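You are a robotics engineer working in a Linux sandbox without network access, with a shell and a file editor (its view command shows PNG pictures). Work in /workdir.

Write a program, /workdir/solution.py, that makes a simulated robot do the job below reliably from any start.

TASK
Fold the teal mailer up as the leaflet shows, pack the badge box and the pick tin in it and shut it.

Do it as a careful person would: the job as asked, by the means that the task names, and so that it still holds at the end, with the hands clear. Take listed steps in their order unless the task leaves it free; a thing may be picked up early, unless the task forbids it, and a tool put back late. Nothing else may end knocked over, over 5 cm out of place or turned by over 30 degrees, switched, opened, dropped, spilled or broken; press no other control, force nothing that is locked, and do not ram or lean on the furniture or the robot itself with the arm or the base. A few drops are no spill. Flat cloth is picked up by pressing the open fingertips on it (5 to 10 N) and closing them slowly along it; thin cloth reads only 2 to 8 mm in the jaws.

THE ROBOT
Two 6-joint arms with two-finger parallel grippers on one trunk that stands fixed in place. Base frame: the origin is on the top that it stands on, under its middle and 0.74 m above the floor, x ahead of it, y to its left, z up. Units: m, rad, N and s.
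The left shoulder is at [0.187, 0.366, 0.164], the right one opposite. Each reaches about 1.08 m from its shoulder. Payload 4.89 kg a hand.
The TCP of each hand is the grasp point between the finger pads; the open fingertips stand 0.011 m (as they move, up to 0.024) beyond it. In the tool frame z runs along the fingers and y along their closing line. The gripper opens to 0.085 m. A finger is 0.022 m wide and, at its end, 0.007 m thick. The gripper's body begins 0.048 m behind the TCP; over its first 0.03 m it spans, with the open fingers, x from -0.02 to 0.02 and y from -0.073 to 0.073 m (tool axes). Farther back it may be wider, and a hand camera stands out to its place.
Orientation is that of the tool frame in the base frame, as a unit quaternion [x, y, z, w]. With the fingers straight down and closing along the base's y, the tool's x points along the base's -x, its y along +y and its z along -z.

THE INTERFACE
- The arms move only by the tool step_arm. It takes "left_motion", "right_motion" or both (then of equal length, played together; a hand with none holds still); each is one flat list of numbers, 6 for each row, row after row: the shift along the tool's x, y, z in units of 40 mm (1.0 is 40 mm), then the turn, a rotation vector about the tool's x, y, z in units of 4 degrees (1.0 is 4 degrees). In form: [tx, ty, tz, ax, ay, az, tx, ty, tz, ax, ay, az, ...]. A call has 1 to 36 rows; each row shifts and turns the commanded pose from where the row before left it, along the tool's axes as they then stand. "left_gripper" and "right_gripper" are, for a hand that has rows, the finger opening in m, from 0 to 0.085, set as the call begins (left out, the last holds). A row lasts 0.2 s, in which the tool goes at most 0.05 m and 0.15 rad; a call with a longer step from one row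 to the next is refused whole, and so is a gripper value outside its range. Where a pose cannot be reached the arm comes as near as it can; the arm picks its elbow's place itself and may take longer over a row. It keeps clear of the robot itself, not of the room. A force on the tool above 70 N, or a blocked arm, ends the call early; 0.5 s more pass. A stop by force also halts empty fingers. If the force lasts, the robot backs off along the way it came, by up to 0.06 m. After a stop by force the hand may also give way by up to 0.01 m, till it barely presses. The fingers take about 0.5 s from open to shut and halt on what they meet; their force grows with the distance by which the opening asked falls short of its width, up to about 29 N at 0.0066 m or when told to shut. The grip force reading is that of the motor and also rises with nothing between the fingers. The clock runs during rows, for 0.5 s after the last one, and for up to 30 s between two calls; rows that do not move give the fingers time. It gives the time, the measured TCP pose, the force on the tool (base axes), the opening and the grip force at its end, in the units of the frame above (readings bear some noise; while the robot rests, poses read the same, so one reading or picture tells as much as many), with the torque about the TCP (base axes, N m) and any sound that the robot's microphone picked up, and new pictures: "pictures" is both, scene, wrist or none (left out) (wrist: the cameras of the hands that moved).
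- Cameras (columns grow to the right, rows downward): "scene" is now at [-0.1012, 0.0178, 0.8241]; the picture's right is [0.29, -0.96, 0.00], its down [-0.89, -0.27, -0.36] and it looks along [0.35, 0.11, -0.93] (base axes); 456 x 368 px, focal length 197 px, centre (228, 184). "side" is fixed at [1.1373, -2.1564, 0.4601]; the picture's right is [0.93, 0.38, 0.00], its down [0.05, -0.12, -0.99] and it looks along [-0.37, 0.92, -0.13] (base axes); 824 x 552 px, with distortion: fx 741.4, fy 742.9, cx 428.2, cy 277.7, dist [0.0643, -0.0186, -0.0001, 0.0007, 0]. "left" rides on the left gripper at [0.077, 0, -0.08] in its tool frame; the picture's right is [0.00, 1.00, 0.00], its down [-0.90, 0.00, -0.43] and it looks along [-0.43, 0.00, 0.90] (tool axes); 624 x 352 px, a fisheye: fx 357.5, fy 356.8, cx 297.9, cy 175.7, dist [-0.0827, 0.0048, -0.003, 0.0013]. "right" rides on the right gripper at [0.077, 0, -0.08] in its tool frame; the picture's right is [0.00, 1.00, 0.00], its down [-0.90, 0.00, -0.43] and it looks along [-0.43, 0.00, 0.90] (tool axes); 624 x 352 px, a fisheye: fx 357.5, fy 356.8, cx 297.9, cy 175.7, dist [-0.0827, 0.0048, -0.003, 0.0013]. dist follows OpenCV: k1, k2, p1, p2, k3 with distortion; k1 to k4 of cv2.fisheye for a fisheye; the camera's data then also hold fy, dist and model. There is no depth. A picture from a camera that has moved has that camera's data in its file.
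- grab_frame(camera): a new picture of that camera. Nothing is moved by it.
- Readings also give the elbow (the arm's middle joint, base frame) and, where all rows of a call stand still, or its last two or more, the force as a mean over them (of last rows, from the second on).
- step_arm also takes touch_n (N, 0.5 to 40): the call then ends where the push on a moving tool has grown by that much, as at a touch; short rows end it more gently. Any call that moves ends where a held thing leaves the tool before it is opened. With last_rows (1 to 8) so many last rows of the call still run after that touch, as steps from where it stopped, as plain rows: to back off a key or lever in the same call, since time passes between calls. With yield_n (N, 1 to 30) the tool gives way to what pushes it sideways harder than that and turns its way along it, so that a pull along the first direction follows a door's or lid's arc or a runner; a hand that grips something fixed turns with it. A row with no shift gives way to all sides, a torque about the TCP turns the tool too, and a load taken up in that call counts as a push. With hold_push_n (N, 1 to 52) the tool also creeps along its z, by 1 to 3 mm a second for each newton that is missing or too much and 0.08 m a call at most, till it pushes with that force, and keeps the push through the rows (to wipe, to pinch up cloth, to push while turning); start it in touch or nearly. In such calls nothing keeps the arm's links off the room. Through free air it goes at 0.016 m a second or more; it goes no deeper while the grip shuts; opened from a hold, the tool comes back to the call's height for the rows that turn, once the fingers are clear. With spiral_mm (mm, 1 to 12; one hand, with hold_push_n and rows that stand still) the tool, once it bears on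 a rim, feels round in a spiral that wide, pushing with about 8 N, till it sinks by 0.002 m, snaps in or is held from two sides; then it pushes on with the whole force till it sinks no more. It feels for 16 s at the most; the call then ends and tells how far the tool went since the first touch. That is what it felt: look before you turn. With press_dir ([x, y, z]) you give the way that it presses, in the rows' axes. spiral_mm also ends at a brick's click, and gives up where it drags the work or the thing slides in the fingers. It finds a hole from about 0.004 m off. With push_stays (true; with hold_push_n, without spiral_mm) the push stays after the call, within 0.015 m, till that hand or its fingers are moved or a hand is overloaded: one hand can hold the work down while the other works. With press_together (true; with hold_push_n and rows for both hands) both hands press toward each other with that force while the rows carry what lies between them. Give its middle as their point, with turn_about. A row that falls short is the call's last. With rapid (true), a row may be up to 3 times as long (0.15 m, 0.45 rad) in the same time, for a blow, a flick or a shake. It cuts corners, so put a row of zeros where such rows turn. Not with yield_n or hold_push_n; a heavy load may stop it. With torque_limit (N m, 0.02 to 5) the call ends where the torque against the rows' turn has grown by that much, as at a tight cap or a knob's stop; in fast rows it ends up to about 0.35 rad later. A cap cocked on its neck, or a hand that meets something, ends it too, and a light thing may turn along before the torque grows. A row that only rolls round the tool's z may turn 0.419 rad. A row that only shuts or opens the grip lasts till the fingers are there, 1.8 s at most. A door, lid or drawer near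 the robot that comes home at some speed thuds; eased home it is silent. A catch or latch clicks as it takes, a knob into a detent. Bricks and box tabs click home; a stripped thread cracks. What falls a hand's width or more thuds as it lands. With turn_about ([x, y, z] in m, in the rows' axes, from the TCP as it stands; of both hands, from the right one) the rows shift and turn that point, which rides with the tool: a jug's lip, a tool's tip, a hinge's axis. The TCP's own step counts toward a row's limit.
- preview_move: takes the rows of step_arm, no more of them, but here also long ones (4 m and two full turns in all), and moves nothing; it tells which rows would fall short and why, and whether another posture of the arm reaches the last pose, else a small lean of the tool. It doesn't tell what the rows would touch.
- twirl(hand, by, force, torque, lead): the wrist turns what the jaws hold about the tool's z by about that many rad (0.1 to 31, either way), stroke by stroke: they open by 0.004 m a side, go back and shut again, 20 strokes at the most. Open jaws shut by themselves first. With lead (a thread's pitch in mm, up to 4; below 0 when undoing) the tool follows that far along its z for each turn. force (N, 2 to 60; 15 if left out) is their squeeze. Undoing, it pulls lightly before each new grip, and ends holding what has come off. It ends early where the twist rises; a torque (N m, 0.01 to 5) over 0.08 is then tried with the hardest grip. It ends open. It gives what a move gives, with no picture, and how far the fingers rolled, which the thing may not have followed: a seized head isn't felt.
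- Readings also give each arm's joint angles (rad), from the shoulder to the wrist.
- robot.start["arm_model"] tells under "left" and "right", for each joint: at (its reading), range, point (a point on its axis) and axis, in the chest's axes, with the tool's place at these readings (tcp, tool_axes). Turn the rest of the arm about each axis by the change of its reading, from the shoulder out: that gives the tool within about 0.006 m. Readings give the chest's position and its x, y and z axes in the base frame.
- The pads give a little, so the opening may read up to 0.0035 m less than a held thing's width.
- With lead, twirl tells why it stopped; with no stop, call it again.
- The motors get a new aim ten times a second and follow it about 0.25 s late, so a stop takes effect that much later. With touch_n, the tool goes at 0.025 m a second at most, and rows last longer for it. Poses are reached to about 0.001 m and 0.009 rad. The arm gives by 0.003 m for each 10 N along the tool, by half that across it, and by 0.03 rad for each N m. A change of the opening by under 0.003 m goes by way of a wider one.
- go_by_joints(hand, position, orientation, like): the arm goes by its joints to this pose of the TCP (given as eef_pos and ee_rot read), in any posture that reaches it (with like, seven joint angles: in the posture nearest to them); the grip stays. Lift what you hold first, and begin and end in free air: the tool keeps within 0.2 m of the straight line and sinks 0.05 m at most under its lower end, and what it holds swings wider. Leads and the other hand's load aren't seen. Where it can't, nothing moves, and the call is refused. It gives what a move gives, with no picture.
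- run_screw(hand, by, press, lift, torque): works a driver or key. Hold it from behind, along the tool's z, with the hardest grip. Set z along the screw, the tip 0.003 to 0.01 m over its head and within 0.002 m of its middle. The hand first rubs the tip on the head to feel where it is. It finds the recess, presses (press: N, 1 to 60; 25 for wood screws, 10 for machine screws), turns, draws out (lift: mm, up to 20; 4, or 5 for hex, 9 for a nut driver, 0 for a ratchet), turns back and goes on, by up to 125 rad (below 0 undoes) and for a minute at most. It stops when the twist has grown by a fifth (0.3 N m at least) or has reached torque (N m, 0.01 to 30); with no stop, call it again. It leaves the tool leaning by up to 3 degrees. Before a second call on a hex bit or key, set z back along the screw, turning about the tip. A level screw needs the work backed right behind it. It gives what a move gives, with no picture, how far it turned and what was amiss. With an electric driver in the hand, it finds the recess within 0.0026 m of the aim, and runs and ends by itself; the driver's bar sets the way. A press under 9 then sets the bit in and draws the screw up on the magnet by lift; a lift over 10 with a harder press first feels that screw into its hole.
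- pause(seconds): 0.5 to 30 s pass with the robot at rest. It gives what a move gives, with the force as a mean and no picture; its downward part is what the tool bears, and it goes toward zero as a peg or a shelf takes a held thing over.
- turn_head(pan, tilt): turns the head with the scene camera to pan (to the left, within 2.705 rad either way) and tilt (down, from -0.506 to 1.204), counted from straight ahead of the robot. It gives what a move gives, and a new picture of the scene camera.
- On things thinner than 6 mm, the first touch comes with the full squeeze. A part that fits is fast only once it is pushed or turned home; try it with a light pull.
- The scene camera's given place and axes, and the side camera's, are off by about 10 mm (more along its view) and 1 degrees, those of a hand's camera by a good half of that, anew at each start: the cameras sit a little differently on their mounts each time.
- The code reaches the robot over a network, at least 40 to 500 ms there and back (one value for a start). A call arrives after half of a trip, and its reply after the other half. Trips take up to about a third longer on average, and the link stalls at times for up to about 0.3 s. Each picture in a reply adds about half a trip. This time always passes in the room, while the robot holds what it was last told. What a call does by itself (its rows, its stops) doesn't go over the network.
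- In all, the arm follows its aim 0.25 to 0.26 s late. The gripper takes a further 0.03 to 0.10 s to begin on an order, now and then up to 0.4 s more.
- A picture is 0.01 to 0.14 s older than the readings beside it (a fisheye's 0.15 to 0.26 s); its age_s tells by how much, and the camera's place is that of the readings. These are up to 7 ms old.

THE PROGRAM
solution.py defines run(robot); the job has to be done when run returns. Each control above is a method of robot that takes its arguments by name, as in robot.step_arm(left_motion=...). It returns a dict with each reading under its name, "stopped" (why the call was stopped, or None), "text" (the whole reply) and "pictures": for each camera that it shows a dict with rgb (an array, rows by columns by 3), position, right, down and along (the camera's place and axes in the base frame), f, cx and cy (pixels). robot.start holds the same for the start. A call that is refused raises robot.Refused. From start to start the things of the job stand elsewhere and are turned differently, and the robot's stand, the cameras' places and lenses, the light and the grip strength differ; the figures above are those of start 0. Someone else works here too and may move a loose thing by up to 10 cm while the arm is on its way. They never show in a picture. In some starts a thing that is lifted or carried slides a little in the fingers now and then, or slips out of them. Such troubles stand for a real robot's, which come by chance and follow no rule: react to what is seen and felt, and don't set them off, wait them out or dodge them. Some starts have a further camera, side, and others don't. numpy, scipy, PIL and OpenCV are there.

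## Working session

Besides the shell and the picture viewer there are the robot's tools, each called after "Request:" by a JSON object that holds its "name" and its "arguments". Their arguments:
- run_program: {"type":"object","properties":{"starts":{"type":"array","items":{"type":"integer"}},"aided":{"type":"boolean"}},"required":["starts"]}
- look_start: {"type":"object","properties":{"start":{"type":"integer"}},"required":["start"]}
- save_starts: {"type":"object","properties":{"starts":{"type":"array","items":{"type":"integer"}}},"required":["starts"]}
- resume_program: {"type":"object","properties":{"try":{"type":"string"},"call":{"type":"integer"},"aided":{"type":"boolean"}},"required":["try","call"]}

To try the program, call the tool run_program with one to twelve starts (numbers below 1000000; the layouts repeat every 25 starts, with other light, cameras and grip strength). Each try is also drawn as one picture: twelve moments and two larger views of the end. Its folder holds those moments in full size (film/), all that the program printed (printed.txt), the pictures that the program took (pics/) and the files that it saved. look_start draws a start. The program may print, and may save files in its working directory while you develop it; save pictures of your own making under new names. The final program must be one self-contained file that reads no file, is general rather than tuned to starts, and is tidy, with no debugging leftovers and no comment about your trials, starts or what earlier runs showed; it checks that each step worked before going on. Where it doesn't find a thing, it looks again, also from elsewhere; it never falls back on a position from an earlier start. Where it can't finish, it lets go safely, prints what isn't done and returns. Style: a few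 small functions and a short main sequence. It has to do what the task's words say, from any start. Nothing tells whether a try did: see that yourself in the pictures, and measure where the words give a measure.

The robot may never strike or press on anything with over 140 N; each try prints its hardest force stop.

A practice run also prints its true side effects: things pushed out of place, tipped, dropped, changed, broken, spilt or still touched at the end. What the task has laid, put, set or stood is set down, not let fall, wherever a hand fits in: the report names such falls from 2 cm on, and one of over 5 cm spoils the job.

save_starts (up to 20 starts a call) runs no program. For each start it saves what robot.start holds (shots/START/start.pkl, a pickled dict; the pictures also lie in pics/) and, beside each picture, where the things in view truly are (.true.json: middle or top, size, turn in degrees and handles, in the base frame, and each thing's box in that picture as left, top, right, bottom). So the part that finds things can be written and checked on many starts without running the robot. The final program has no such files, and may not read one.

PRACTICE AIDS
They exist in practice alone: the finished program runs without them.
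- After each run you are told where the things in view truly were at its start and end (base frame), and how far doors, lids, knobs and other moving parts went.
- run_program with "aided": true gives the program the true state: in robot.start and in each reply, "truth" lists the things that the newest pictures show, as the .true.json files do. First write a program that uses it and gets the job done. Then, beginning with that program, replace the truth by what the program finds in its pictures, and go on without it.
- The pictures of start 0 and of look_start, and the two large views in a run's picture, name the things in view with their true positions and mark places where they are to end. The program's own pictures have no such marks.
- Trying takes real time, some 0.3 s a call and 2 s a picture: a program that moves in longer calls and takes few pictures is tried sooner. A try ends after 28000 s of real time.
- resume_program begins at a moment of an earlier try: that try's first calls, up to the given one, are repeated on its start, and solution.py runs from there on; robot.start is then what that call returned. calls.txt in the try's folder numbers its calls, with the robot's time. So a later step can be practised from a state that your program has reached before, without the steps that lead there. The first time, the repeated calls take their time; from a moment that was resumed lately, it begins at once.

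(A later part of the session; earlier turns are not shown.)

```bash
cd /workdir; cat model.py; cat dev.py; cat solution.py; cat lib0.py
```

```text
def mirrored(half):
    return half + [(-x, y) for x, y in reversed(half)]


def arc(x, y, radius, first, last):
    return [(x + radius * np.cos(a), y + radius * np.sin(a)) for a in np.radians(np.linspace(first, last, 5))]


def blank():
    """The flat mailer in mm. For each panel: its parent, a point of its crease, its direction, its outline."""
    panels = {
        "base": (None, None, None, mirrored([(83, -52.5), (83, 52.5)])),
        "front": ("base", (0, -52.5), (0, -1), mirrored(arc(0, -111, 11, 90, 0) + [(80.5, -111), (80.5, -52.5)])),
        "back": ("base", (0, 52.5), (0, 1), mirrored([(80.5, 52.5), (80.5, 111.5)])),
        "lid": ("back", (0, 111.5), (0, 1), mirrored([(72.5, 111.5), (72.5, 213.5)])),
        "tuck": ("lid", (0, 213.5), (0, 1), mirrored([(67.5, 213.5)] + arc(47.5, 246, 20, 0, 90))),
    }
    ear = [(79.5, 55.5), (124, 55.5), (128, 59.5), (128, 92.5), (103, 107), (79.5, 108.5)]
    sides = {
        "front ear": ("front", 79.5, [(x, -y) for x, y in ear]),
        "back ear": ("back", 79.5, ear),
        "wing": ("lid", 72.4, [(72.4, 114), (84.4, 116.5), (99.4, 126.5), (112.4, 141.5), (122, 157.5),
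                               (122, 189.5), (72.4, 205.5)]),
        "outer": ("base", 83, [(83, -53.5), (142.5, -53.5), (142.5, 53.5), (83, 53.5)]),
        "top": ("outer", 142.5, [(142.5, -53.5), (149, -53.5), (149, 53.5), (142.5, 53.5)]),
        "inner": ("top", 149, [(149, -50), (206.5, -46.5), (206.5, 46.5), (149, 50)]),
    }
    for side, mark in ((1, "+"), (-1, "-")):
        for name, (parent, x, outline) in sides.items():
            parent += mark if parent in sides else ""
            panels[name + mark] = (parent, (side * x, 0), (side, 0), [(side * a, b) for a, b in outline])
    return panels


PANELS = blank()
CREASES = [name for name in PANELS if name != "base"]


def turned(axis, degrees):
    return Rotation.from_rotvec(np.multiply(axis, np.radians(degrees))).as_matrix()


def placed(angles):
    """For each panel, the rotation and shift that take its flat mid-plane to its folded place (mm)."""
    out = {"base": (np.eye(3), 1.5 * UP)}
    for name in CREASES:
        parent, point, (dx, dy), _ = PANELS[name]
        R, t = out[parent]
        fold, point = turned((dy, -dx, 0), angles.get(name, 0.0)), np.array([*point, 0.0])
        out[name] = R @ fold, t + R @ (point - fold @ point)
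    return out


class Frame:
    """Where something lies on the table; its own points are in mm."""

    def __init__(self, x, y, yaw):
        self.origin, self.yaw = np.array([x, y, 0.0]), yaw
        self.R = turned(UP, yaw)

    def point(self, p):
        return self.origin + np.asarray(p, float) @ self.R.T / 1000

    def local(self, p):
        return (p - self.origin) @ self.R * 1000


def surface(angles):
    """Points spread over the folded mailer (mm)."""
    points = []
    for name, (R, t) in placed(angles).items():
        outline = np.array(PANELS[name][3], np.float32)
        low, high = outline.min(0), outline.max(0)
        grid = itertools.product(*(np.linspace(a, b, int((b - a) / 28) + 2) for a, b in zip(low, high)))
        flat = [p for p in grid if cv2.pointPolygonTest(outline, p, True) > -4]
        points.append(np.array(flat) @ R[:, :2].T + t)
    return np.vstack(points)
# experiment helpers (aided)
import itertools, cv2, time, pickle
for _f in('kin','rig','model'): exec(open(f'/workdir/{_f}.py').read())
np.set_printoptions(precision=3,suppress=True,linewidth=200)
TN={'front wall':'front','back wall':'back','lid':'lid','tuck flap':'tuck'}
for _w,_m in(('left','-'),('right','+')):
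    for _a,_b in(('front ear','front ear'),('back ear','back ear'),('outer wall','outer'),('wall top','top'),('inner wall','inner'),('lid wing','wing')): TN[f'{_w} {_a}']=_b+_m
SH={n:{'front':'F','back':'B','front ear':'eF','back ear':'eB','outer':'o','top':'t','inner':'i','wing':'w'}.get(n.rstrip('+-'),n.rstrip('+-'))+n[len(n.rstrip('+-')):] for n in CREASES}
def angles(r): return {TN[t['name'][12:]]:t['now'] for t in r.get('truth',[]) if 'moves' in t and t['name'][12:] in TN}
def thing(r,n):
    for t in r.get('truth',[]):
        if t['name']==n: return t
def fit_truth(r,old=None):
    A=[];B=[];ys=[]; PIV={'front':(0,-52.5),'back':(0,52.5),'outer-':(-83,0),'outer+':(83,0)}
    for t in r.get('truth',[]):
        n=TN.get(t['name'][12:]) if 'moves' in t else None
        if t['name']=='teal mailer': A.append((0,0));B.append(t['centre'][:2]); ys.append((t['yaw'],0.7))
        elif n in PIV: A.append(PIV[n]);B.append(t['pivot'][:2])
        if n in('outer+','outer-'): ys.append((np.degrees(np.arctan2(t['axis'][1],t['axis'][0]))+(90 if n=='outer+' else -90),1.5))
    if not ys: return old
    A=np.array(A)/1000;B=np.array(B); a=A-A.mean(0); q=B-B.mean(0)
    if len(A)>2: ys.append((np.degrees(np.arctan2((a[:,0]*q[:,1]-a[:,1]*q[:,0]).sum(),(a*q).sum())),1.))
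    yaw=np.degrees(np.angle(sum(w*np.exp(1j*np.radians(y)) for y,w in ys)))
    return Frame(*(B.mean(0)-turned(UP,yaw)[:2,:2]@A.mean(0)),yaw)
def tool(cam,lean=(0,0)):
    a=np.radians(cam); x=np.array([np.cos(a),np.sin(a),0]); R=np.column_stack([x,np.cross(-UP,x),-UP])
    return Rotation.from_rotvec(np.radians([-lean[1],lean[0],0])).as_matrix()@R
def fv(v,k=0): return '('+' '.join(f'{x:.{k}f}' for x in v)+')'
cs=lambda a:np.array([np.cos(np.radians(a)),np.sin(np.radians(a))])
class E(Rig):
    def __init__(s,robot,cams=('scene',)):
        Rig.__init__(s,robot,pickle.load(open('/workdir/shots/4/start.pkl','rb'))['arm_model'])
        s.M=None; s.prev={}; s.A={}; s.t0=time.time(); s.snap(*cams); s.refit(); s.prev=dict(s.A)
    def snap(s,*cams):
        T={t['name']:t for t in s.last.get('truth',[])}
        for c in cams: T.update({t['name']:t for t in s.robot.grab_frame(camera=c)['truth']})
        s.last=dict(s.last,truth=list(T.values())); s.A.update(angles(s.last))
    def refit(s,quiet=False):
        s.M=fit_truth(s.last,s.M)
        if not quiet: print('M',fv(s.M.origin[:2],4),round(s.M.yaw,1))
    def world(s,h,P,R,off=(0,0,0),g=None):
        Q=s.M.R@R; return s.M.point(P)-Q[:,2]*reach(s.gap[h] if g is None else g/1000)-Q@np.array(off)/1000,Q
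    def go(s,h,pts,R,g=None,off=(0,0,0),free=False,**kw):
        Rs=R if isinstance(R,list) else [R]*len(pts); offs=off if isinstance(off,list) else [off]*len(pts)
        way=[s.world(h,P,Q,o,g) for P,Q,o in zip(pts,Rs,offs)]
        A=s.arms[h]; q=A.joints(np.array([w[0] for w in way]),np.array([w[1] for w in way])); L=capsules(A,q,s.gap[h])
        fr=freedom(A,q,L).min(); ot=apart(L[:,2:9],LINK_RADII[2:9],s.links(HANDS[h=='left'])[:9],LINK_RADII[:9]).min()
        if fr<0 or ot<0: print('TIGHT',round(fr,3),round(ot,3),np.degrees(q[-1]).round())
        if fr<-0.02: raise Stuck('ik')
        why=s.follow(h,way,None if g is None else g/1000,**kw)
        if why and 'held thing' in why: print('(held)'); why=s.follow(h,way[-1:],**kw)
        if why: print('STOP',why[:90])
        if why and kw.get('touch_n',20)>=12: s.show('stopped',h,offs[-1]); raise Stuck(why)
        if free: s.settle(h)
    def over(s,h,P,R,g=None,off=(0,0,0)):
        s.A.update(angles(s.last)); s.things=s.M.point(surface(s.A)); s.travel(h,s.world(h,P,R,off,g),None if g is None else g/1000)
    def up(s,h,d=60,g=None,along=False):
        p,R=s.aim[h]; w=[(p+(-R[:,2] if along else UP)*d/1000,R)]
        if s.follow(h,w,None if g is None else g/1000,step=0.03): print('(held)'); s.follow(h,w,step=0.03)
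        s.aim[h]=s.pose(h)
    def park(s,h):
        s.A.update(angles(s.last)); s.things=s.M.point(surface(s.A)); s.travel(h,(np.array([0.42,0.36 if h=='left' else -0.36,0.22]),tool(180)))
    def hold(s,h,P,R,g=40,n=25,high=40):
        P=np.array(P,float)+[0,0,11*abs(R[2,0])]; s.over(h,P+[0,0,high],R,g)
        s.go(h,[P+[0,0,12],P+[0,0,2]],R,step=0.03,free=True)
        s.wait(h,5,hold_push_n=n,push_stays=True,press_dir=[float(v) for v in R.T@[0,0,-1]]); s.aim[h]=s.pose(h)
    def F(s,h): return s.M.R.T@s.force(h)
    def at(s,h,off=(0,0,0)):
        p,R=s.pose(h); return s.M.local(p+R[:,2]*reach(s.last[h+'_finger_gap'])+R@np.array(off)/1000)
    def show(s,tag,h='right',off=(0,0,0),all=False):
        r=s.last; m=thing(r,'teal mailer'); s.A.update(angles(r))
        ch={k:v for k,v in s.A.items() if abs(v-s.prev.get(k,0))>0.9 or (all and abs(v)>1)}; s.prev.update(ch)
        mv=s.M.local(np.array(m['centre']))[:2] if m else np.zeros(2); dy=(m['yaw']-s.M.yaw+180)%360-180 if m else 0
        print(tag,h[0],fv(s.at(h,off)),f"g{r[h+'_finger_gap']*1000:.0f}",'F'+fv(s.F(h),1),' '.join(f'{SH[k]}={v:.0f}' for k,v in sorted(ch.items())),(fv(mv)+f'{dy:.0f}/{m["tilt"]:.0f}') if m and (np.abs(mv).max()>1.2 or abs(dy)>1.2 or m['tilt']>0) else '',*[l[:80] for l in r['text'].split('\n') if 'click' in l or 'thud' in l])
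    def done(s): print('real',round(time.time()-s.t0),'sim',s.last['time_s'])
exec(open('/workdir/dev.py').read())
def run(robot):
    x=E(robot); h='right'
    R=tool(270); off=(-11,0,0)   # narrow side faces +Y
    x.hold('left',(0,30,3),tool(90,(0,20)),g=40,n=25); x.snap('left'); x.refit(); x.show('hold','left')
    x.over(h,(0,-116,40),R,50,off)
    x.go(h,[(0,-116,12),(0,-116,2)],R,off=off,step=0.03,free=True); x.snap('right'); x.show('down',off=off)
    x.go(h,[(0,-116,-0.3),(0,-111.5,-0.3)],R,off=off,step=0.003); x.show('edge',off=off)
    x.wait(h,5,hold_push_n=8,press_dir=[-1.,0,0]); x.show('pre',off=off)
    x.aim[h]=x.pose(h); Y0=x.at(h,off)[1]
    pv=lambda a,r:(0,-52.5-r*np.cos(np.radians(a))-1.5*np.sin(np.radians(a)),1.2+r*np.sin(np.radians(a))-1.5*np.cos(np.radians(a)))
    x.wait(h,3); x.show('stay',off=off)
    for k in(0,15,30,45):
        x.go(h,[pv(a,-52.5-Y0-1.5) for a in k+np.arange(3,16,3)],R,off=off); x.show(f'lift{k+15}',off=off)
    x.go(h,[(0,-100,62),(0,-118,55),(0,-118,8)],R,off=off,step=0.02); x.show('out',off=off)
    def edge(a,d): p=pv(a,58.5); return (0,p[1],p[2]-d)
    a0=x.A['front']
    x.go(h,[edge(a,15) for a in np.linspace(a0,60,5)],R,off=off,touch_n=15); x.show('s60',off=off)
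    x.go(h,[edge(a,15) for a in np.linspace(60,90,5)[1:]]+[edge(90,15)]*5,R,off=off,touch_n=15); x.show('s90',off=off)
    for a in(110,130,110,90,70,130,150):
        x.go(h,[pv(b,43) for b in np.linspace(x.A['front'],a,4)[1:]],R,off=off,touch_n=15); x.wait(h,8); x.show(f'a{a}',off=off)
    x.go(h,[pv(b,43) for b in np.linspace(150,80,6)[1:]],R,off=off); x.up(h,60); x.show('free',off=off,all=True)
    x.up('left',80,g=46); x.done()
import numpy as np, cv2, json
from scipy.spatial.transform import Rotation as Rot, Slerp
np.set_printoptions(precision=4, suppress=True, linewidth=200)
def unit(v):
    v=np.asarray(v,float); return v/np.linalg.norm(v)
def frame(z,y):
    z=unit(z); y=np.asarray(y,float); y=unit(y-z*(y@z)); return np.column_stack([np.cross(y,z),y,z])
CAM_P=np.array([0.077,0,-0.08]); CAM_R=np.column_stack([[0,1,0],[-0.9023,0,-0.4311],[-0.4311,0,0.9023]])
def cam_pose(eye,target,right):
    a=unit(np.subtract(target,eye)); r=np.asarray(right,float); r=unit(r-a*(r@a)); d=np.cross(a,r)
    R=np.column_stack([r,d,a])@CAM_R.T
    return np.asarray(eye)-R@CAM_P,R
class Bot:
    def __init__(s,robot):
        s.r=robot; s.last=robot.start; s.cmd={}
        for h in('left','right'): s.sync(h)
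    def pose(s,h): return np.array(s.last[h+'_eef_pos']),Rot.from_quat(s.last[h+'_ee_rot']).as_matrix()
    def sync(s,h): s.cmd[h]=s.pose(h)
    def rows(s,h,way,step=0.045,turn=0.14):
        p,R=s.cmd[h]; out=[]
        for q,Q in way:
            q=np.asarray(q,float); Q=R if Q is None else Q
            rv=Rot.from_matrix(R.T@Q).as_rotvec()
            n=max(1,int(np.ceil(max(np.linalg.norm(q-p)/step,np.linalg.norm(rv)/turn))))
            dp=(q-p)/n; dR=Rot.from_rotvec(rv/n).as_matrix()
            for i in range(n):
                out.append(np.r_[R.T@dp/0.04,rv/n/np.radians(4)]); R=R@dR; p=p+dp
        return out,(p,R)
    def move(s,h,way,step=0.045,turn=0.14,grip=None,**kw):
        rows,end=s.rows(h,way,step,turn)
        for i in range(0,len(rows),36):
            a={h+'_motion':[float(x) for x in np.ravel(rows[i:i+36])]}
            if grip is not None: a[h+'_gripper']=grip
            s.last=s.r.step_arm(**a,**kw)
            if s.last['stopped']: print('stopped',s.last['stopped']); s.sync(h); return s.last
        s.cmd[h]=end
        return s.last
    def joints(s,h,p,R,**kw):
        s.last=s.r.go_by_joints(hand=h,position=[float(x) for x in p],orientation=[float(x) for x in Rot.from_matrix(R).as_quat()],**kw); s.sync(h); return s.last
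def project(pic,P,corr=None):
    C=np.column_stack([pic['right'],pic['down'],pic['along']]); o=np.array(pic['position'])
    if corr is not None:
        o=o+C@corr[:3]; C=C@Rot.from_rotvec(corr[3:6]).as_matrix()
    q=(np.asarray(P)-o)@C
    x,y=q[...,0]/q[...,2],q[...,1]/q[...,2]
    m=pic.get('model'); r=np.hypot(x,y)+1e-12
    if m=='fisheye':
        k=pic['dist']; th=np.arctan2(np.hypot(q[...,0],q[...,1]),q[...,2]); t2=th*th
        s=th*(1+t2*(k[0]+t2*(k[1]+t2*(k[2]+t2*k[3]))))/(np.hypot(q[...,0],q[...,1])+1e-12); x,y=q[...,0]*s,q[...,1]*s
    elif m=='radial':
        k=pic['dist']; r2=r*r; s=1+r2*(k[0]+r2*(k[1]+r2*k[4])); x,y=x*s+2*k[2]*x*y+k[3]*(r2+2*x*x),y*s+k[2]*(r2+2*y*y)+2*k[3]*x*y
    return np.stack([pic['cx']+pic['f']*x,pic['cy']+pic.get('fy',pic['f'])*y],-1)
SHORT={'left front ear':'eLF','right front ear':'eRF','left back ear':'eLB','right back ear':'eRB','front wall':'F','back wall':'B','left outer wall':'oL','right outer wall':'oR','left wall top':'tL','right wall top':'tR','left inner wall':'iL','right inner wall':'iR','lid':'lid','tuck flap':'tuck','left lid wing':'wL','right lid wing':'wR'}
def angles(r):
    return {SHORT[t['name'][12:]]:t['now'] for t in r.get('truth',[]) if 'moves' in t and t['name'][12:] in SHORT}
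def thing(r,n):
    for t in r.get('truth',[]):
        if t['name']==n: return t
class Fr:
    def __init__(s,c,yaw):
        a=np.radians(yaw); s.c=np.array([c[0],c[1],0.]); s.R=np.array([[np.cos(a),-np.sin(a),0],[np.sin(a),np.cos(a),0],[0,0,1]])
    def P(s,*p): return s.c+s.R@np.array(p if len(p)==3 else p[0],float)/1000
    def V(s,*v): return s.R@np.array(v if len(v)==3 else v[0],float)
    def inv(s,p): return s.R.T@(np.asarray(p)-s.c)*1000
def show(b,M,tag,h='right',r=None):
    r=r or b.last; p,R=b.pose(h); m=thing(r,'teal mailer')
    print(tag,h[0],np.round(M.inv(p+R[:,2]*0.024),1),'F',np.round(M.R.T@b.last[h+'_force'],1),{k:v for k,v in angles(r).items() if abs(v)>0.4},m and (m['centre'],m['yaw'],m['tilt']))
def reach(g): return 0.011+np.sqrt(0.0575**2-(0.037-(0.085-g)/2)**2)-0.044
def show(b,M,tag,h='right',r=None):
    r=r or b.last; p,R=b.pose(h); m=thing(r,'teal mailer')
    print(tag,h[0],np.round(M.inv(p+R[:,2]*reach(b.last[h+'_finger_gap'])),1),'F',np.round(M.R.T@b.last[h+'_force'],1),' '.join(f'{k}={v:g}' for k,v in angles(r).items() if abs(v)>0.4),m and (np.round(M.inv(m['centre']),0),m['yaw'],m['tilt']))
PIV={'F':(0,-52.5),'B':(0,52.5),'oL':(-83,0),'oR':(83,0)}
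def fit_truth(r,old=None):
    A=[];Bq=[]
    for t in r.get('truth',[]):
        if t['name']=='teal mailer': A.append((0,0));Bq.append(t['centre'][:2]); yaw=t['yaw']
        elif 'moves' in t and SHORT.get(t['name'][12:]) in PIV: A.append(PIV[SHORT[t['name'][12:]]]);Bq.append(t['pivot'][:2])
    if not A: return old
    A=np.array(A)/1000;Bq=np.array(Bq); a=A-A.mean(0); q=Bq-Bq.mean(0)
    ys=[]; 
    if len(A)>2: ys.append((np.degrees(np.arctan2((a[:,0]*q[:,1]-a[:,1]*q[:,0]).sum(),(a*q).sum())),1.))
    m=thing(r,'teal mailer')
    if m: ys.append((m['yaw'],0.7))
    for t in r.get('truth',[]):
        if 'moves' in t and SHORT.get(t['name'][12:])=='oR': ys.append((np.degrees(np.arctan2(t['axis'][1],t['axis'][0]))+90,1.5))
        if 'moves' in t and SHORT.get(t['name'][12:])=='oL': ys.append((np.degrees(np.arctan2(t['axis'][1],t['axis'][0]))-90,1.5))
    z=sum(w*np.exp(1j*np.radians(y)) for y,w in ys); yaw=np.degrees(np.angle(z)); F=Fr((0,0),yaw)
    return Fr(Bq.mean(0)-F.R[:2,:2]@A.mean(0),yaw)
class X:
    """experiment helper in mailer mm"""
    def __init__(s,robot,cam='scene'):
        s.r=robot; s.b=Bot(robot); s.G={h:(robot.start[h+'_finger_gap'] if robot.start[h+'_finger_gap']>0.002 else 0.0) for h in('left','right')}; s.G={h:min(g,0.085) for h,g in s.G.items()}; s.M=None; s.look(cam)
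    def look(s,cam='scene'):
        r=s.r.grab_frame(camera=cam); s.M=fit_truth(r,s.M); s.b.last=dict(s.b.last,truth=r['truth']); return r
    def R(s,lean,y,cam):
        a=np.radians(np.hypot(*lean)); d=np.array([*lean,0])/max(np.hypot(*lean),1e-9)
        R=frame(-s.M.V(d*np.sin(a)+np.array([0,0,np.cos(a)])),s.M.V(y))
        return R if R[:,0]@s.M.V(cam)>0 else frame(R[:,2],-R[:,1])
    def tip(s,h,pts,R,g=None,off=(0,0,0),**kw):
        if g is not None: s.G[h]=g/1000
        Rs=R if isinstance(R,list) else [R]*len(pts)
        way=[(s.M.P(q)-Q[:,2]*reach(s.G[h])-Q@np.array(off)/1000,Q) for q,Q in zip(pts,Rs)]
        r=s.b.move(h,way,grip=float(s.G[h]),**kw)
        if r['stopped'] and 'held thing' in r['stopped']: r=s.b.move(h,way,grip=float(s.G[h]),**kw)
        return r
    def show(s,tag,h='right'):
        b=s.b;M=s.M;r=b.last; p,R=b.pose(h); m=thing(r,'teal mailer')
        f=lambda v,k=0:'('+' '.join(f'{x:.{k}f}' for x in v)+')'
        print(tag,h[0],f(M.inv(p+R[:,2]*reach(r[h+'_finger_gap']))),f"g{r[h+'_finger_gap']*1000:.0f}",'F'+f(M.R.T@r[h+'_force'],1),' '.join(f'{k}={v:.0f}' for k,v in sorted(angles(r).items()) if abs(v)>1),(f(M.inv(m['centre']))+f"{m['yaw']:.0f}/{m['tilt']:.0f}") if m else '',r.get('sound') or [l for l in r['text'].split('\n') if 'click' in l or 'thud' in l] or '')
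```

```bash
cd /workdir; ls start0/pics runs runs/024_start4; cat runs/024_start4/printed.txt | head -50; cat shots/4/../../pics/* 2>/dev/null | head -0; ls pics | head; ls shots/4
```

```text
runs:
002_start1
004_start11
005_start4
006_start4
007_start4
008_start4
009_start4
010_start4
011_start4
012_start4
013_start4
014_start4
015_start15
016_start19
017_start19
018_start4
019_start4
020_start4
021_start4
022_start4
023_start2
023_start4
024_start4

runs/024_start4:
calls.txt
film
film.png
pics
printed.txt
solution.py

start0/pics:
000_left.json
000_left.png
000_right.json
000_right.png
000_scene.json
000_scene.png
000_side.json
000_side.png
M (0.3013 0.0009) 112.3
M (0.3012 0.0010) 112.4
hold l (-2 30 6) g42 F(3.7 0.8 26.2)  
down r (-1 -116 2) g50 F(-0.3 -0.3 0.0)  
edge r (-0 -111 0) g50 F(-0.7 -0.3 0.1)  
pre r (-0 -111 1) g50 F(-1.6 -8.5 0.1)  
stay r (-0 -111 1) g50 F(-1.0 -7.9 0.7)  
lift15 r (-0 -109 15) g50 F(-1.0 -11.7 -1.1) F=13 
lift30 r (-0 -104 29) g50 F(0.5 -8.8 1.3) F=29 
lift45 r (0 -92 40) g50 F(0.3 0.6 -0.5) F=13 
lift60 r (-1 -80 49) g50 F(-0.2 -0.5 -0.3)  
out r (1 -115 7) g50 F(0.8 0.0 0.6)  
s60 r (-0 -83 37) g50 F(1.1 -5.2 2.9) F=59 
s90 r (-1 -53 45) g50 F(0.9 -3.3 -0.1) F=90 
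TIGHT 0.05 -0.004 [  42.   16.  116.  133.   90. -160.]
a110 r (-0 -39 43) g50 F(-0.2 -3.2 0.3) F=109 
TIGHT 0.052 -0.018 [  43.   16.  118.  134.   90. -160.]
a130 r (-0 -39 43) g50 F(-0.3 -2.8 0.7)  
TIGHT 0.051 -0.004 [  42.   16.  116.  133.   90. -160.]
a110 r (1 -51 50) g50 F(-0.7 -2.3 -0.3) F=93 
a90 r (0 -65 51) g50 F(-0.0 -0.9 -0.4) F=78 
a70 r (-0 -79 48) g50 F(-0.5 -0.3 -0.8) F=64 
TIGHT 0.049 -0.018 [  43.   16.  118.  134.   90. -160.]
a130 r (0 -37 43) g50 F(-0.7 -2.2 2.1) F=111 
TIGHT 0.052 -0.031 [  43.   16.  120.  137.   90. -159.]
STOP fell short
stopped r (-0 -38 43) g50 F(0.6 -1.8 1.8)  
Traceback (most recent call last):
  File "solution.py", line 21, in run
    x.go(h,[pv(b,43) for b in np.linspace(x.A['front'],a,4)[1:]],R,off=off,touch_n=15); x.wait(h,8); x.show(f'a{a}',off=off)
    ~~~~^^^^^^^^^^^^^^^^^^^^^^^^^^^^^^^^^^^^^^^^^^^^^^^^^^^^^^^^^^^^^^^^^^^^^^^^^^^^^^
  File "<string>", line 53, in go
<run_path>.Stuck: fell short
pics
start.pkl
```

View /workdir/start0/pics/000_scene.png

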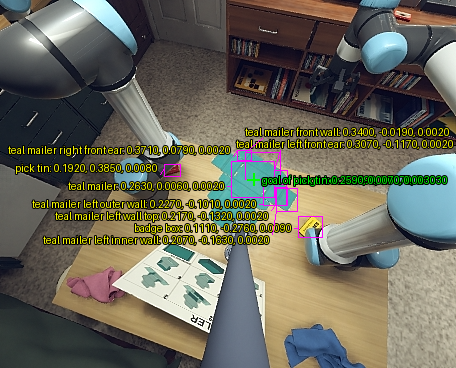

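View /workdir/tmp/flat.png

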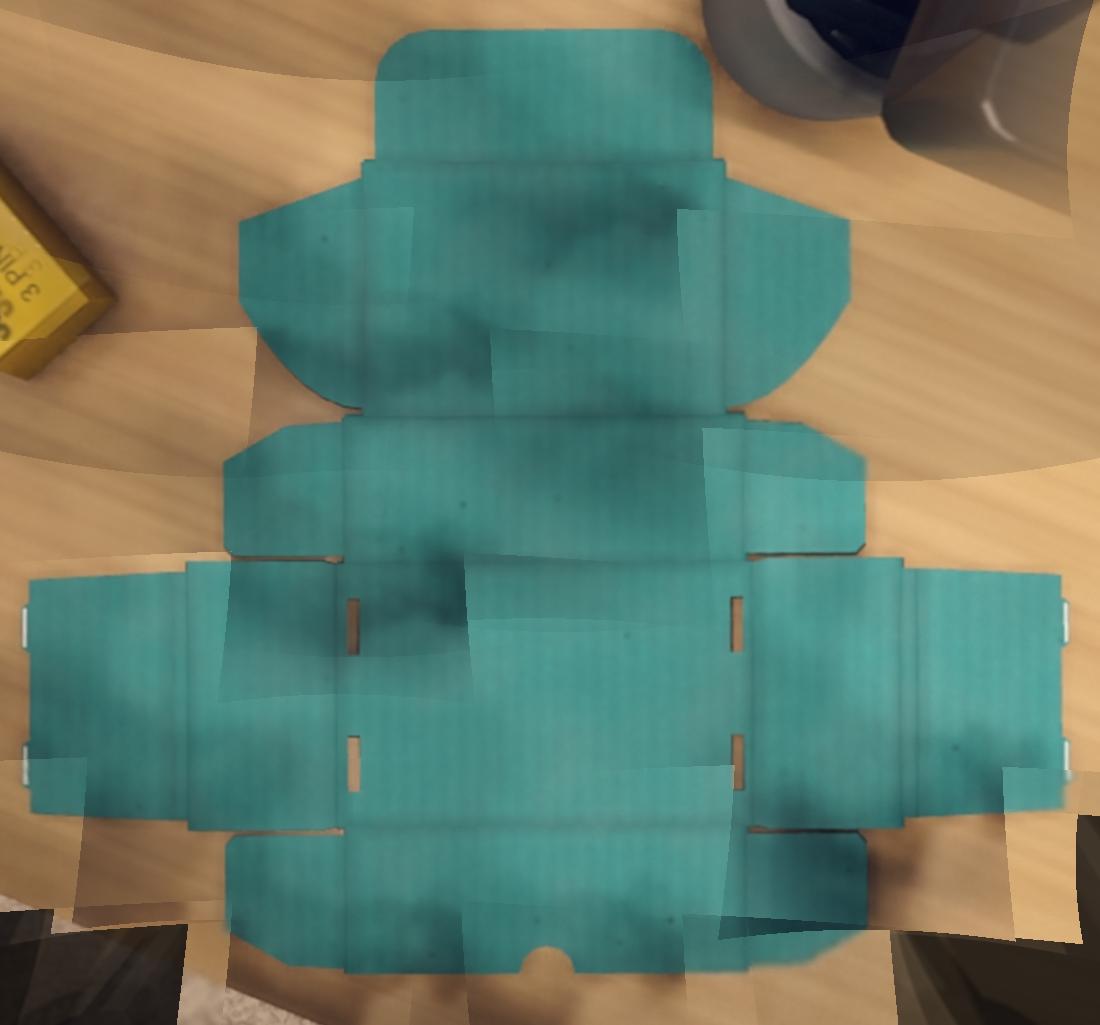

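```bash
cd /workdir; cat tops.py; cat sheet.py; ls shots/4/pics; python3 -c "
import json
for s in range(25):
    import glob
    T={}
    for f in glob.glob(f'shots/{s}/pics/*.true.json'):
        j=json.load(open(f)); j=j if isinstance(j,list) else j.get('things',j)
        for t in j: T[t['name']]=t
    print(s,*[f\"{n[:6]}({T[n]['centre'][0]:.2f},{T[n]['centre'][1]:.2f},{T[n].get('yaw')})\" for n in T if 'moves' not in T[n] and 'goal' not in n])
"
```

```text
exec(open('/workdir/lib0.py').read())
import pickle
k=260
xs=np.arange(0.8,-0.25,-1/k); ys=np.arange(0.65,-0.65,-1/k)
G=np.stack(np.broadcast_arrays(xs[:,None],ys[None,:],0.0),-1)
ims=[]
for i in range(25):
    p=pickle.load(open(f'shots/{i}/start.pkl','rb'))['pictures']['scene']
    uv=project(p,G).astype(np.float32); im=cv2.remap(p['rgb'],uv[...,0],uv[...,1],cv2.INTER_LINEAR)
    im=(255*(im/255.)**0.7).astype(np.uint8)
    for x,y,r in[(0,0,0.05),(0.06,0.42,0.075),(0.06,-0.42,0.075),(0.3,0,0.005)]:
        cv2.circle(im,(int((0.65-y)*k),int((0.8-x)*k)),int(r*k)+1,(255,0,255),1)
    cv2.putText(im,str(i),(3,16),0,0.6,(255,255,0),2); ims.append(im)
cv2.imwrite('tmp/s.png',np.vstack([np.hstack(ims[r*5:r*5+5]) for r in range(5)])[...,::-1])
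import sys,cv2,numpy as np
def sheet(files,out,cols=2,rot=False,scale=1.0):
    ims=[]
    for f in files:
        im=cv2.imread(f)
        if rot: im=im[::-1,::-1].copy()
        if scale!=1: im=cv2.resize(im,None,fx=scale,fy=scale,interpolation=cv2.INTER_AREA if scale<1 else cv2.INTER_CUBIC)
        cv2.putText(im,f.split('/')[-1][:-4],(3,14),0,0.5,(0,255,255),1); ims.append(im)
    H=max(i.shape[0] for i in ims); W=max(i.shape[1] for i in ims)
    S=np.zeros((H*((len(ims)+cols-1)//cols),W*cols,3),np.uint8)
    for k,i in enumerate(ims): S[k//cols*H:k//cols*H+i.shape[0],k%cols*W:k%cols*W+i.shape[1]]=i
    cv2.imwrite(out,S)
if __name__=='__main__':
    import argparse
    a=argparse.ArgumentParser(); a.add_argument('f',nargs='+'); a.add_argument('-c',type=int,default=2); a.add_argument('-r',action='store_true'); a.add_argument('-s',type=float,default=1); a.add_argument('-o',default='/workdir/tmp/s.png')
    a=a.parse_args(); sheet(a.f,a.o,a.c,a.r,a.s)
000_left.json
000_left.png
000_left.true.json
000_right.json
000_right.png
000_right.true.json
000_scene.json
000_scene.png
000_scene.true.json
000_side.json
000_side.png
000_side.true.jsonTraceback (most recent call last):
  File "<string>", line 9, in <module>
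    print(s,*[f"{n[:6]}({T[n]['centre'][0]:.2f},{T[n]['centre'][1]:.2f},{T[n].get('yaw')})" for n in T if 'moves' not in T[n] and 'goal' not in n])
                         ~~~~^^^^^^^^^^
KeyError: 'centre'
```

```bash
cd /workdir; python3 -c "
import json,glob
for s in range(25):
    T={}
    for f in glob.glob(f'shots/{s}/pics/*.true.json'):
        j=json.load(open(f)); j=j if isinstance(j,list) else j.get('things',j)
        for t in j: T[t['name']]=t
    print(s,*[f\"{n[:6]}({T[n]['centre'][0]:.2f},{T[n]['centre'][1]:.2f},{T[n].get('yaw')})\" for n in sorted(T) if 'centre' in T[n] and 'moves' not in T[n] and 'goal' not in n])
print([t for t in T.values() if 'moves' not in t])
"; python3 tops.py
```

```text
0 badge (0.11,-0.28,151.0) pick t(0.19,0.39,-56.0) teal m(0.26,0.01,72.0)
1 badge (0.11,-0.25,53.0) pick t(0.21,0.39,-4.0) teal m(0.21,0.05,105.0)
2 badge (0.23,-0.35,106.0) pick t(0.23,0.32,58.0) teal m(0.34,0.06,78.0)
3 badge (0.15,-0.23,-153.0) pick t(0.21,0.40,-170.0) teal m(0.22,0.16,71.0)
4 badge (0.22,-0.27,-117.0) pick t(0.38,0.35,-39.0) teal m(0.30,0.00,112.0)
5 badge (0.17,-0.26,168.0) pick t(0.26,0.40,-71.0) teal m(0.27,0.13,125.0)
6 badge (0.27,-0.24,-136.0) pick t(0.20,0.39,-61.0) teal m(0.27,0.12,79.0)
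7 badge (0.14,-0.28,-149.0) pick t(0.17,0.34,-4.0) teal m(0.26,-0.00,97.0)
8 badge (0.18,-0.29,105.0) pick t(0.25,0.35,60.0) teal m(0.28,0.07,101.0)
9 badge (0.20,-0.33,0.0) pick t(0.18,0.35,78.0) teal m(0.17,-0.06,65.0)
10 badge (0.22,-0.33,-43.0) pick t(0.09,0.29,-57.0) teal m(0.19,-0.05,66.0)
11 badge (0.17,0.27,-43.0) blue d(0.59,0.28,None) leafle(0.55,-0.15,-96.0) pick t(0.25,-0.60,-99.0) teal m(0.06,-0.15,-83.0)
12 badge (0.13,-0.30,33.0) pick t(0.18,0.37,-170.0) teal m(0.23,-0.02,96.0)
13 badge (0.13,-0.26,-136.0) pick t(0.16,0.27,39.0) teal m(0.24,-0.00,72.0)
14 badge (0.28,-0.40,9.0) pick t(0.17,0.26,-1.0) teal m(0.29,-0.07,111.0)
15 badge (0.20,-0.38,11.0) pick t(0.23,0.36,-148.0) teal m(0.20,-0.01,89.0)
16 badge (0.16,-0.27,-92.0) pick t(0.26,0.46,27.0) teal m(0.26,-0.00,92.0)
17 badge (0.20,-0.36,32.0) pick t(0.12,0.28,-173.0) teal m(0.17,-0.08,118.0)
18 badge (0.20,0.21,76.0) leafle(0.56,-0.18,-83.0) pick t(0.26,-0.56,63.0) teal m(0.11,-0.19,-118.0)
19 badge (0.29,-0.21,129.0) pick t(0.62,0.46,-43.0) teal m(0.47,-0.00,73.0)
20 badge (0.15,-0.24,-86.0) pick t(0.49,0.13,45.0) teal m(0.37,-0.09,24.0)
21 badge (0.16,-0.27,-163.0) pick t(0.29,0.42,90.0) teal m(0.26,0.10,81.0)
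22 badge (0.17,-0.22,-70.0) pick t(0.30,0.35,-11.0) teal m(0.24,0.04,91.0)
23 badge (0.10,-0.24,69.0) pick t(0.20,0.37,104.0) teal m(0.24,0.07,68.0)
24 badge (0.15,-0.26,-165.0) pick t(0.28,0.32,-57.0) teal m(0.19,0.07,125.0)
[{'name': 'teal mailer', 'centre': [0.194, 0.071, 0.002], 'size': [0.166, 0.105, 0.003], 'yaw': 125.0, 'tilt': 0, 'foot_top_z': [0.0, 0.003], 'box': [1, -171, 170, -10]}, {'name': 'badge box', 'centre': [0.151, -0.262, 0.009], 'size': [0.092, 0.05, 0.017], 'yaw': -165.0, 'tilt': 0, 'foot_top_z': [0.0, 0.017]}, {'name': 'teal mailer inside', 'top': [0.191, 0.069, 0.003], 'size': [0.122, 0.078], 'yaw': 125.0}, {'name': 'pick tin', 'centre': [0.283, 0.316, 0.008], 'size': [0.075, 0.046, 0.016], 'yaw': -57.0, 'tilt': 0, 'foot_top_z': [0.0, 0.016], 'box': [208, -125, 297, -60]}]
```

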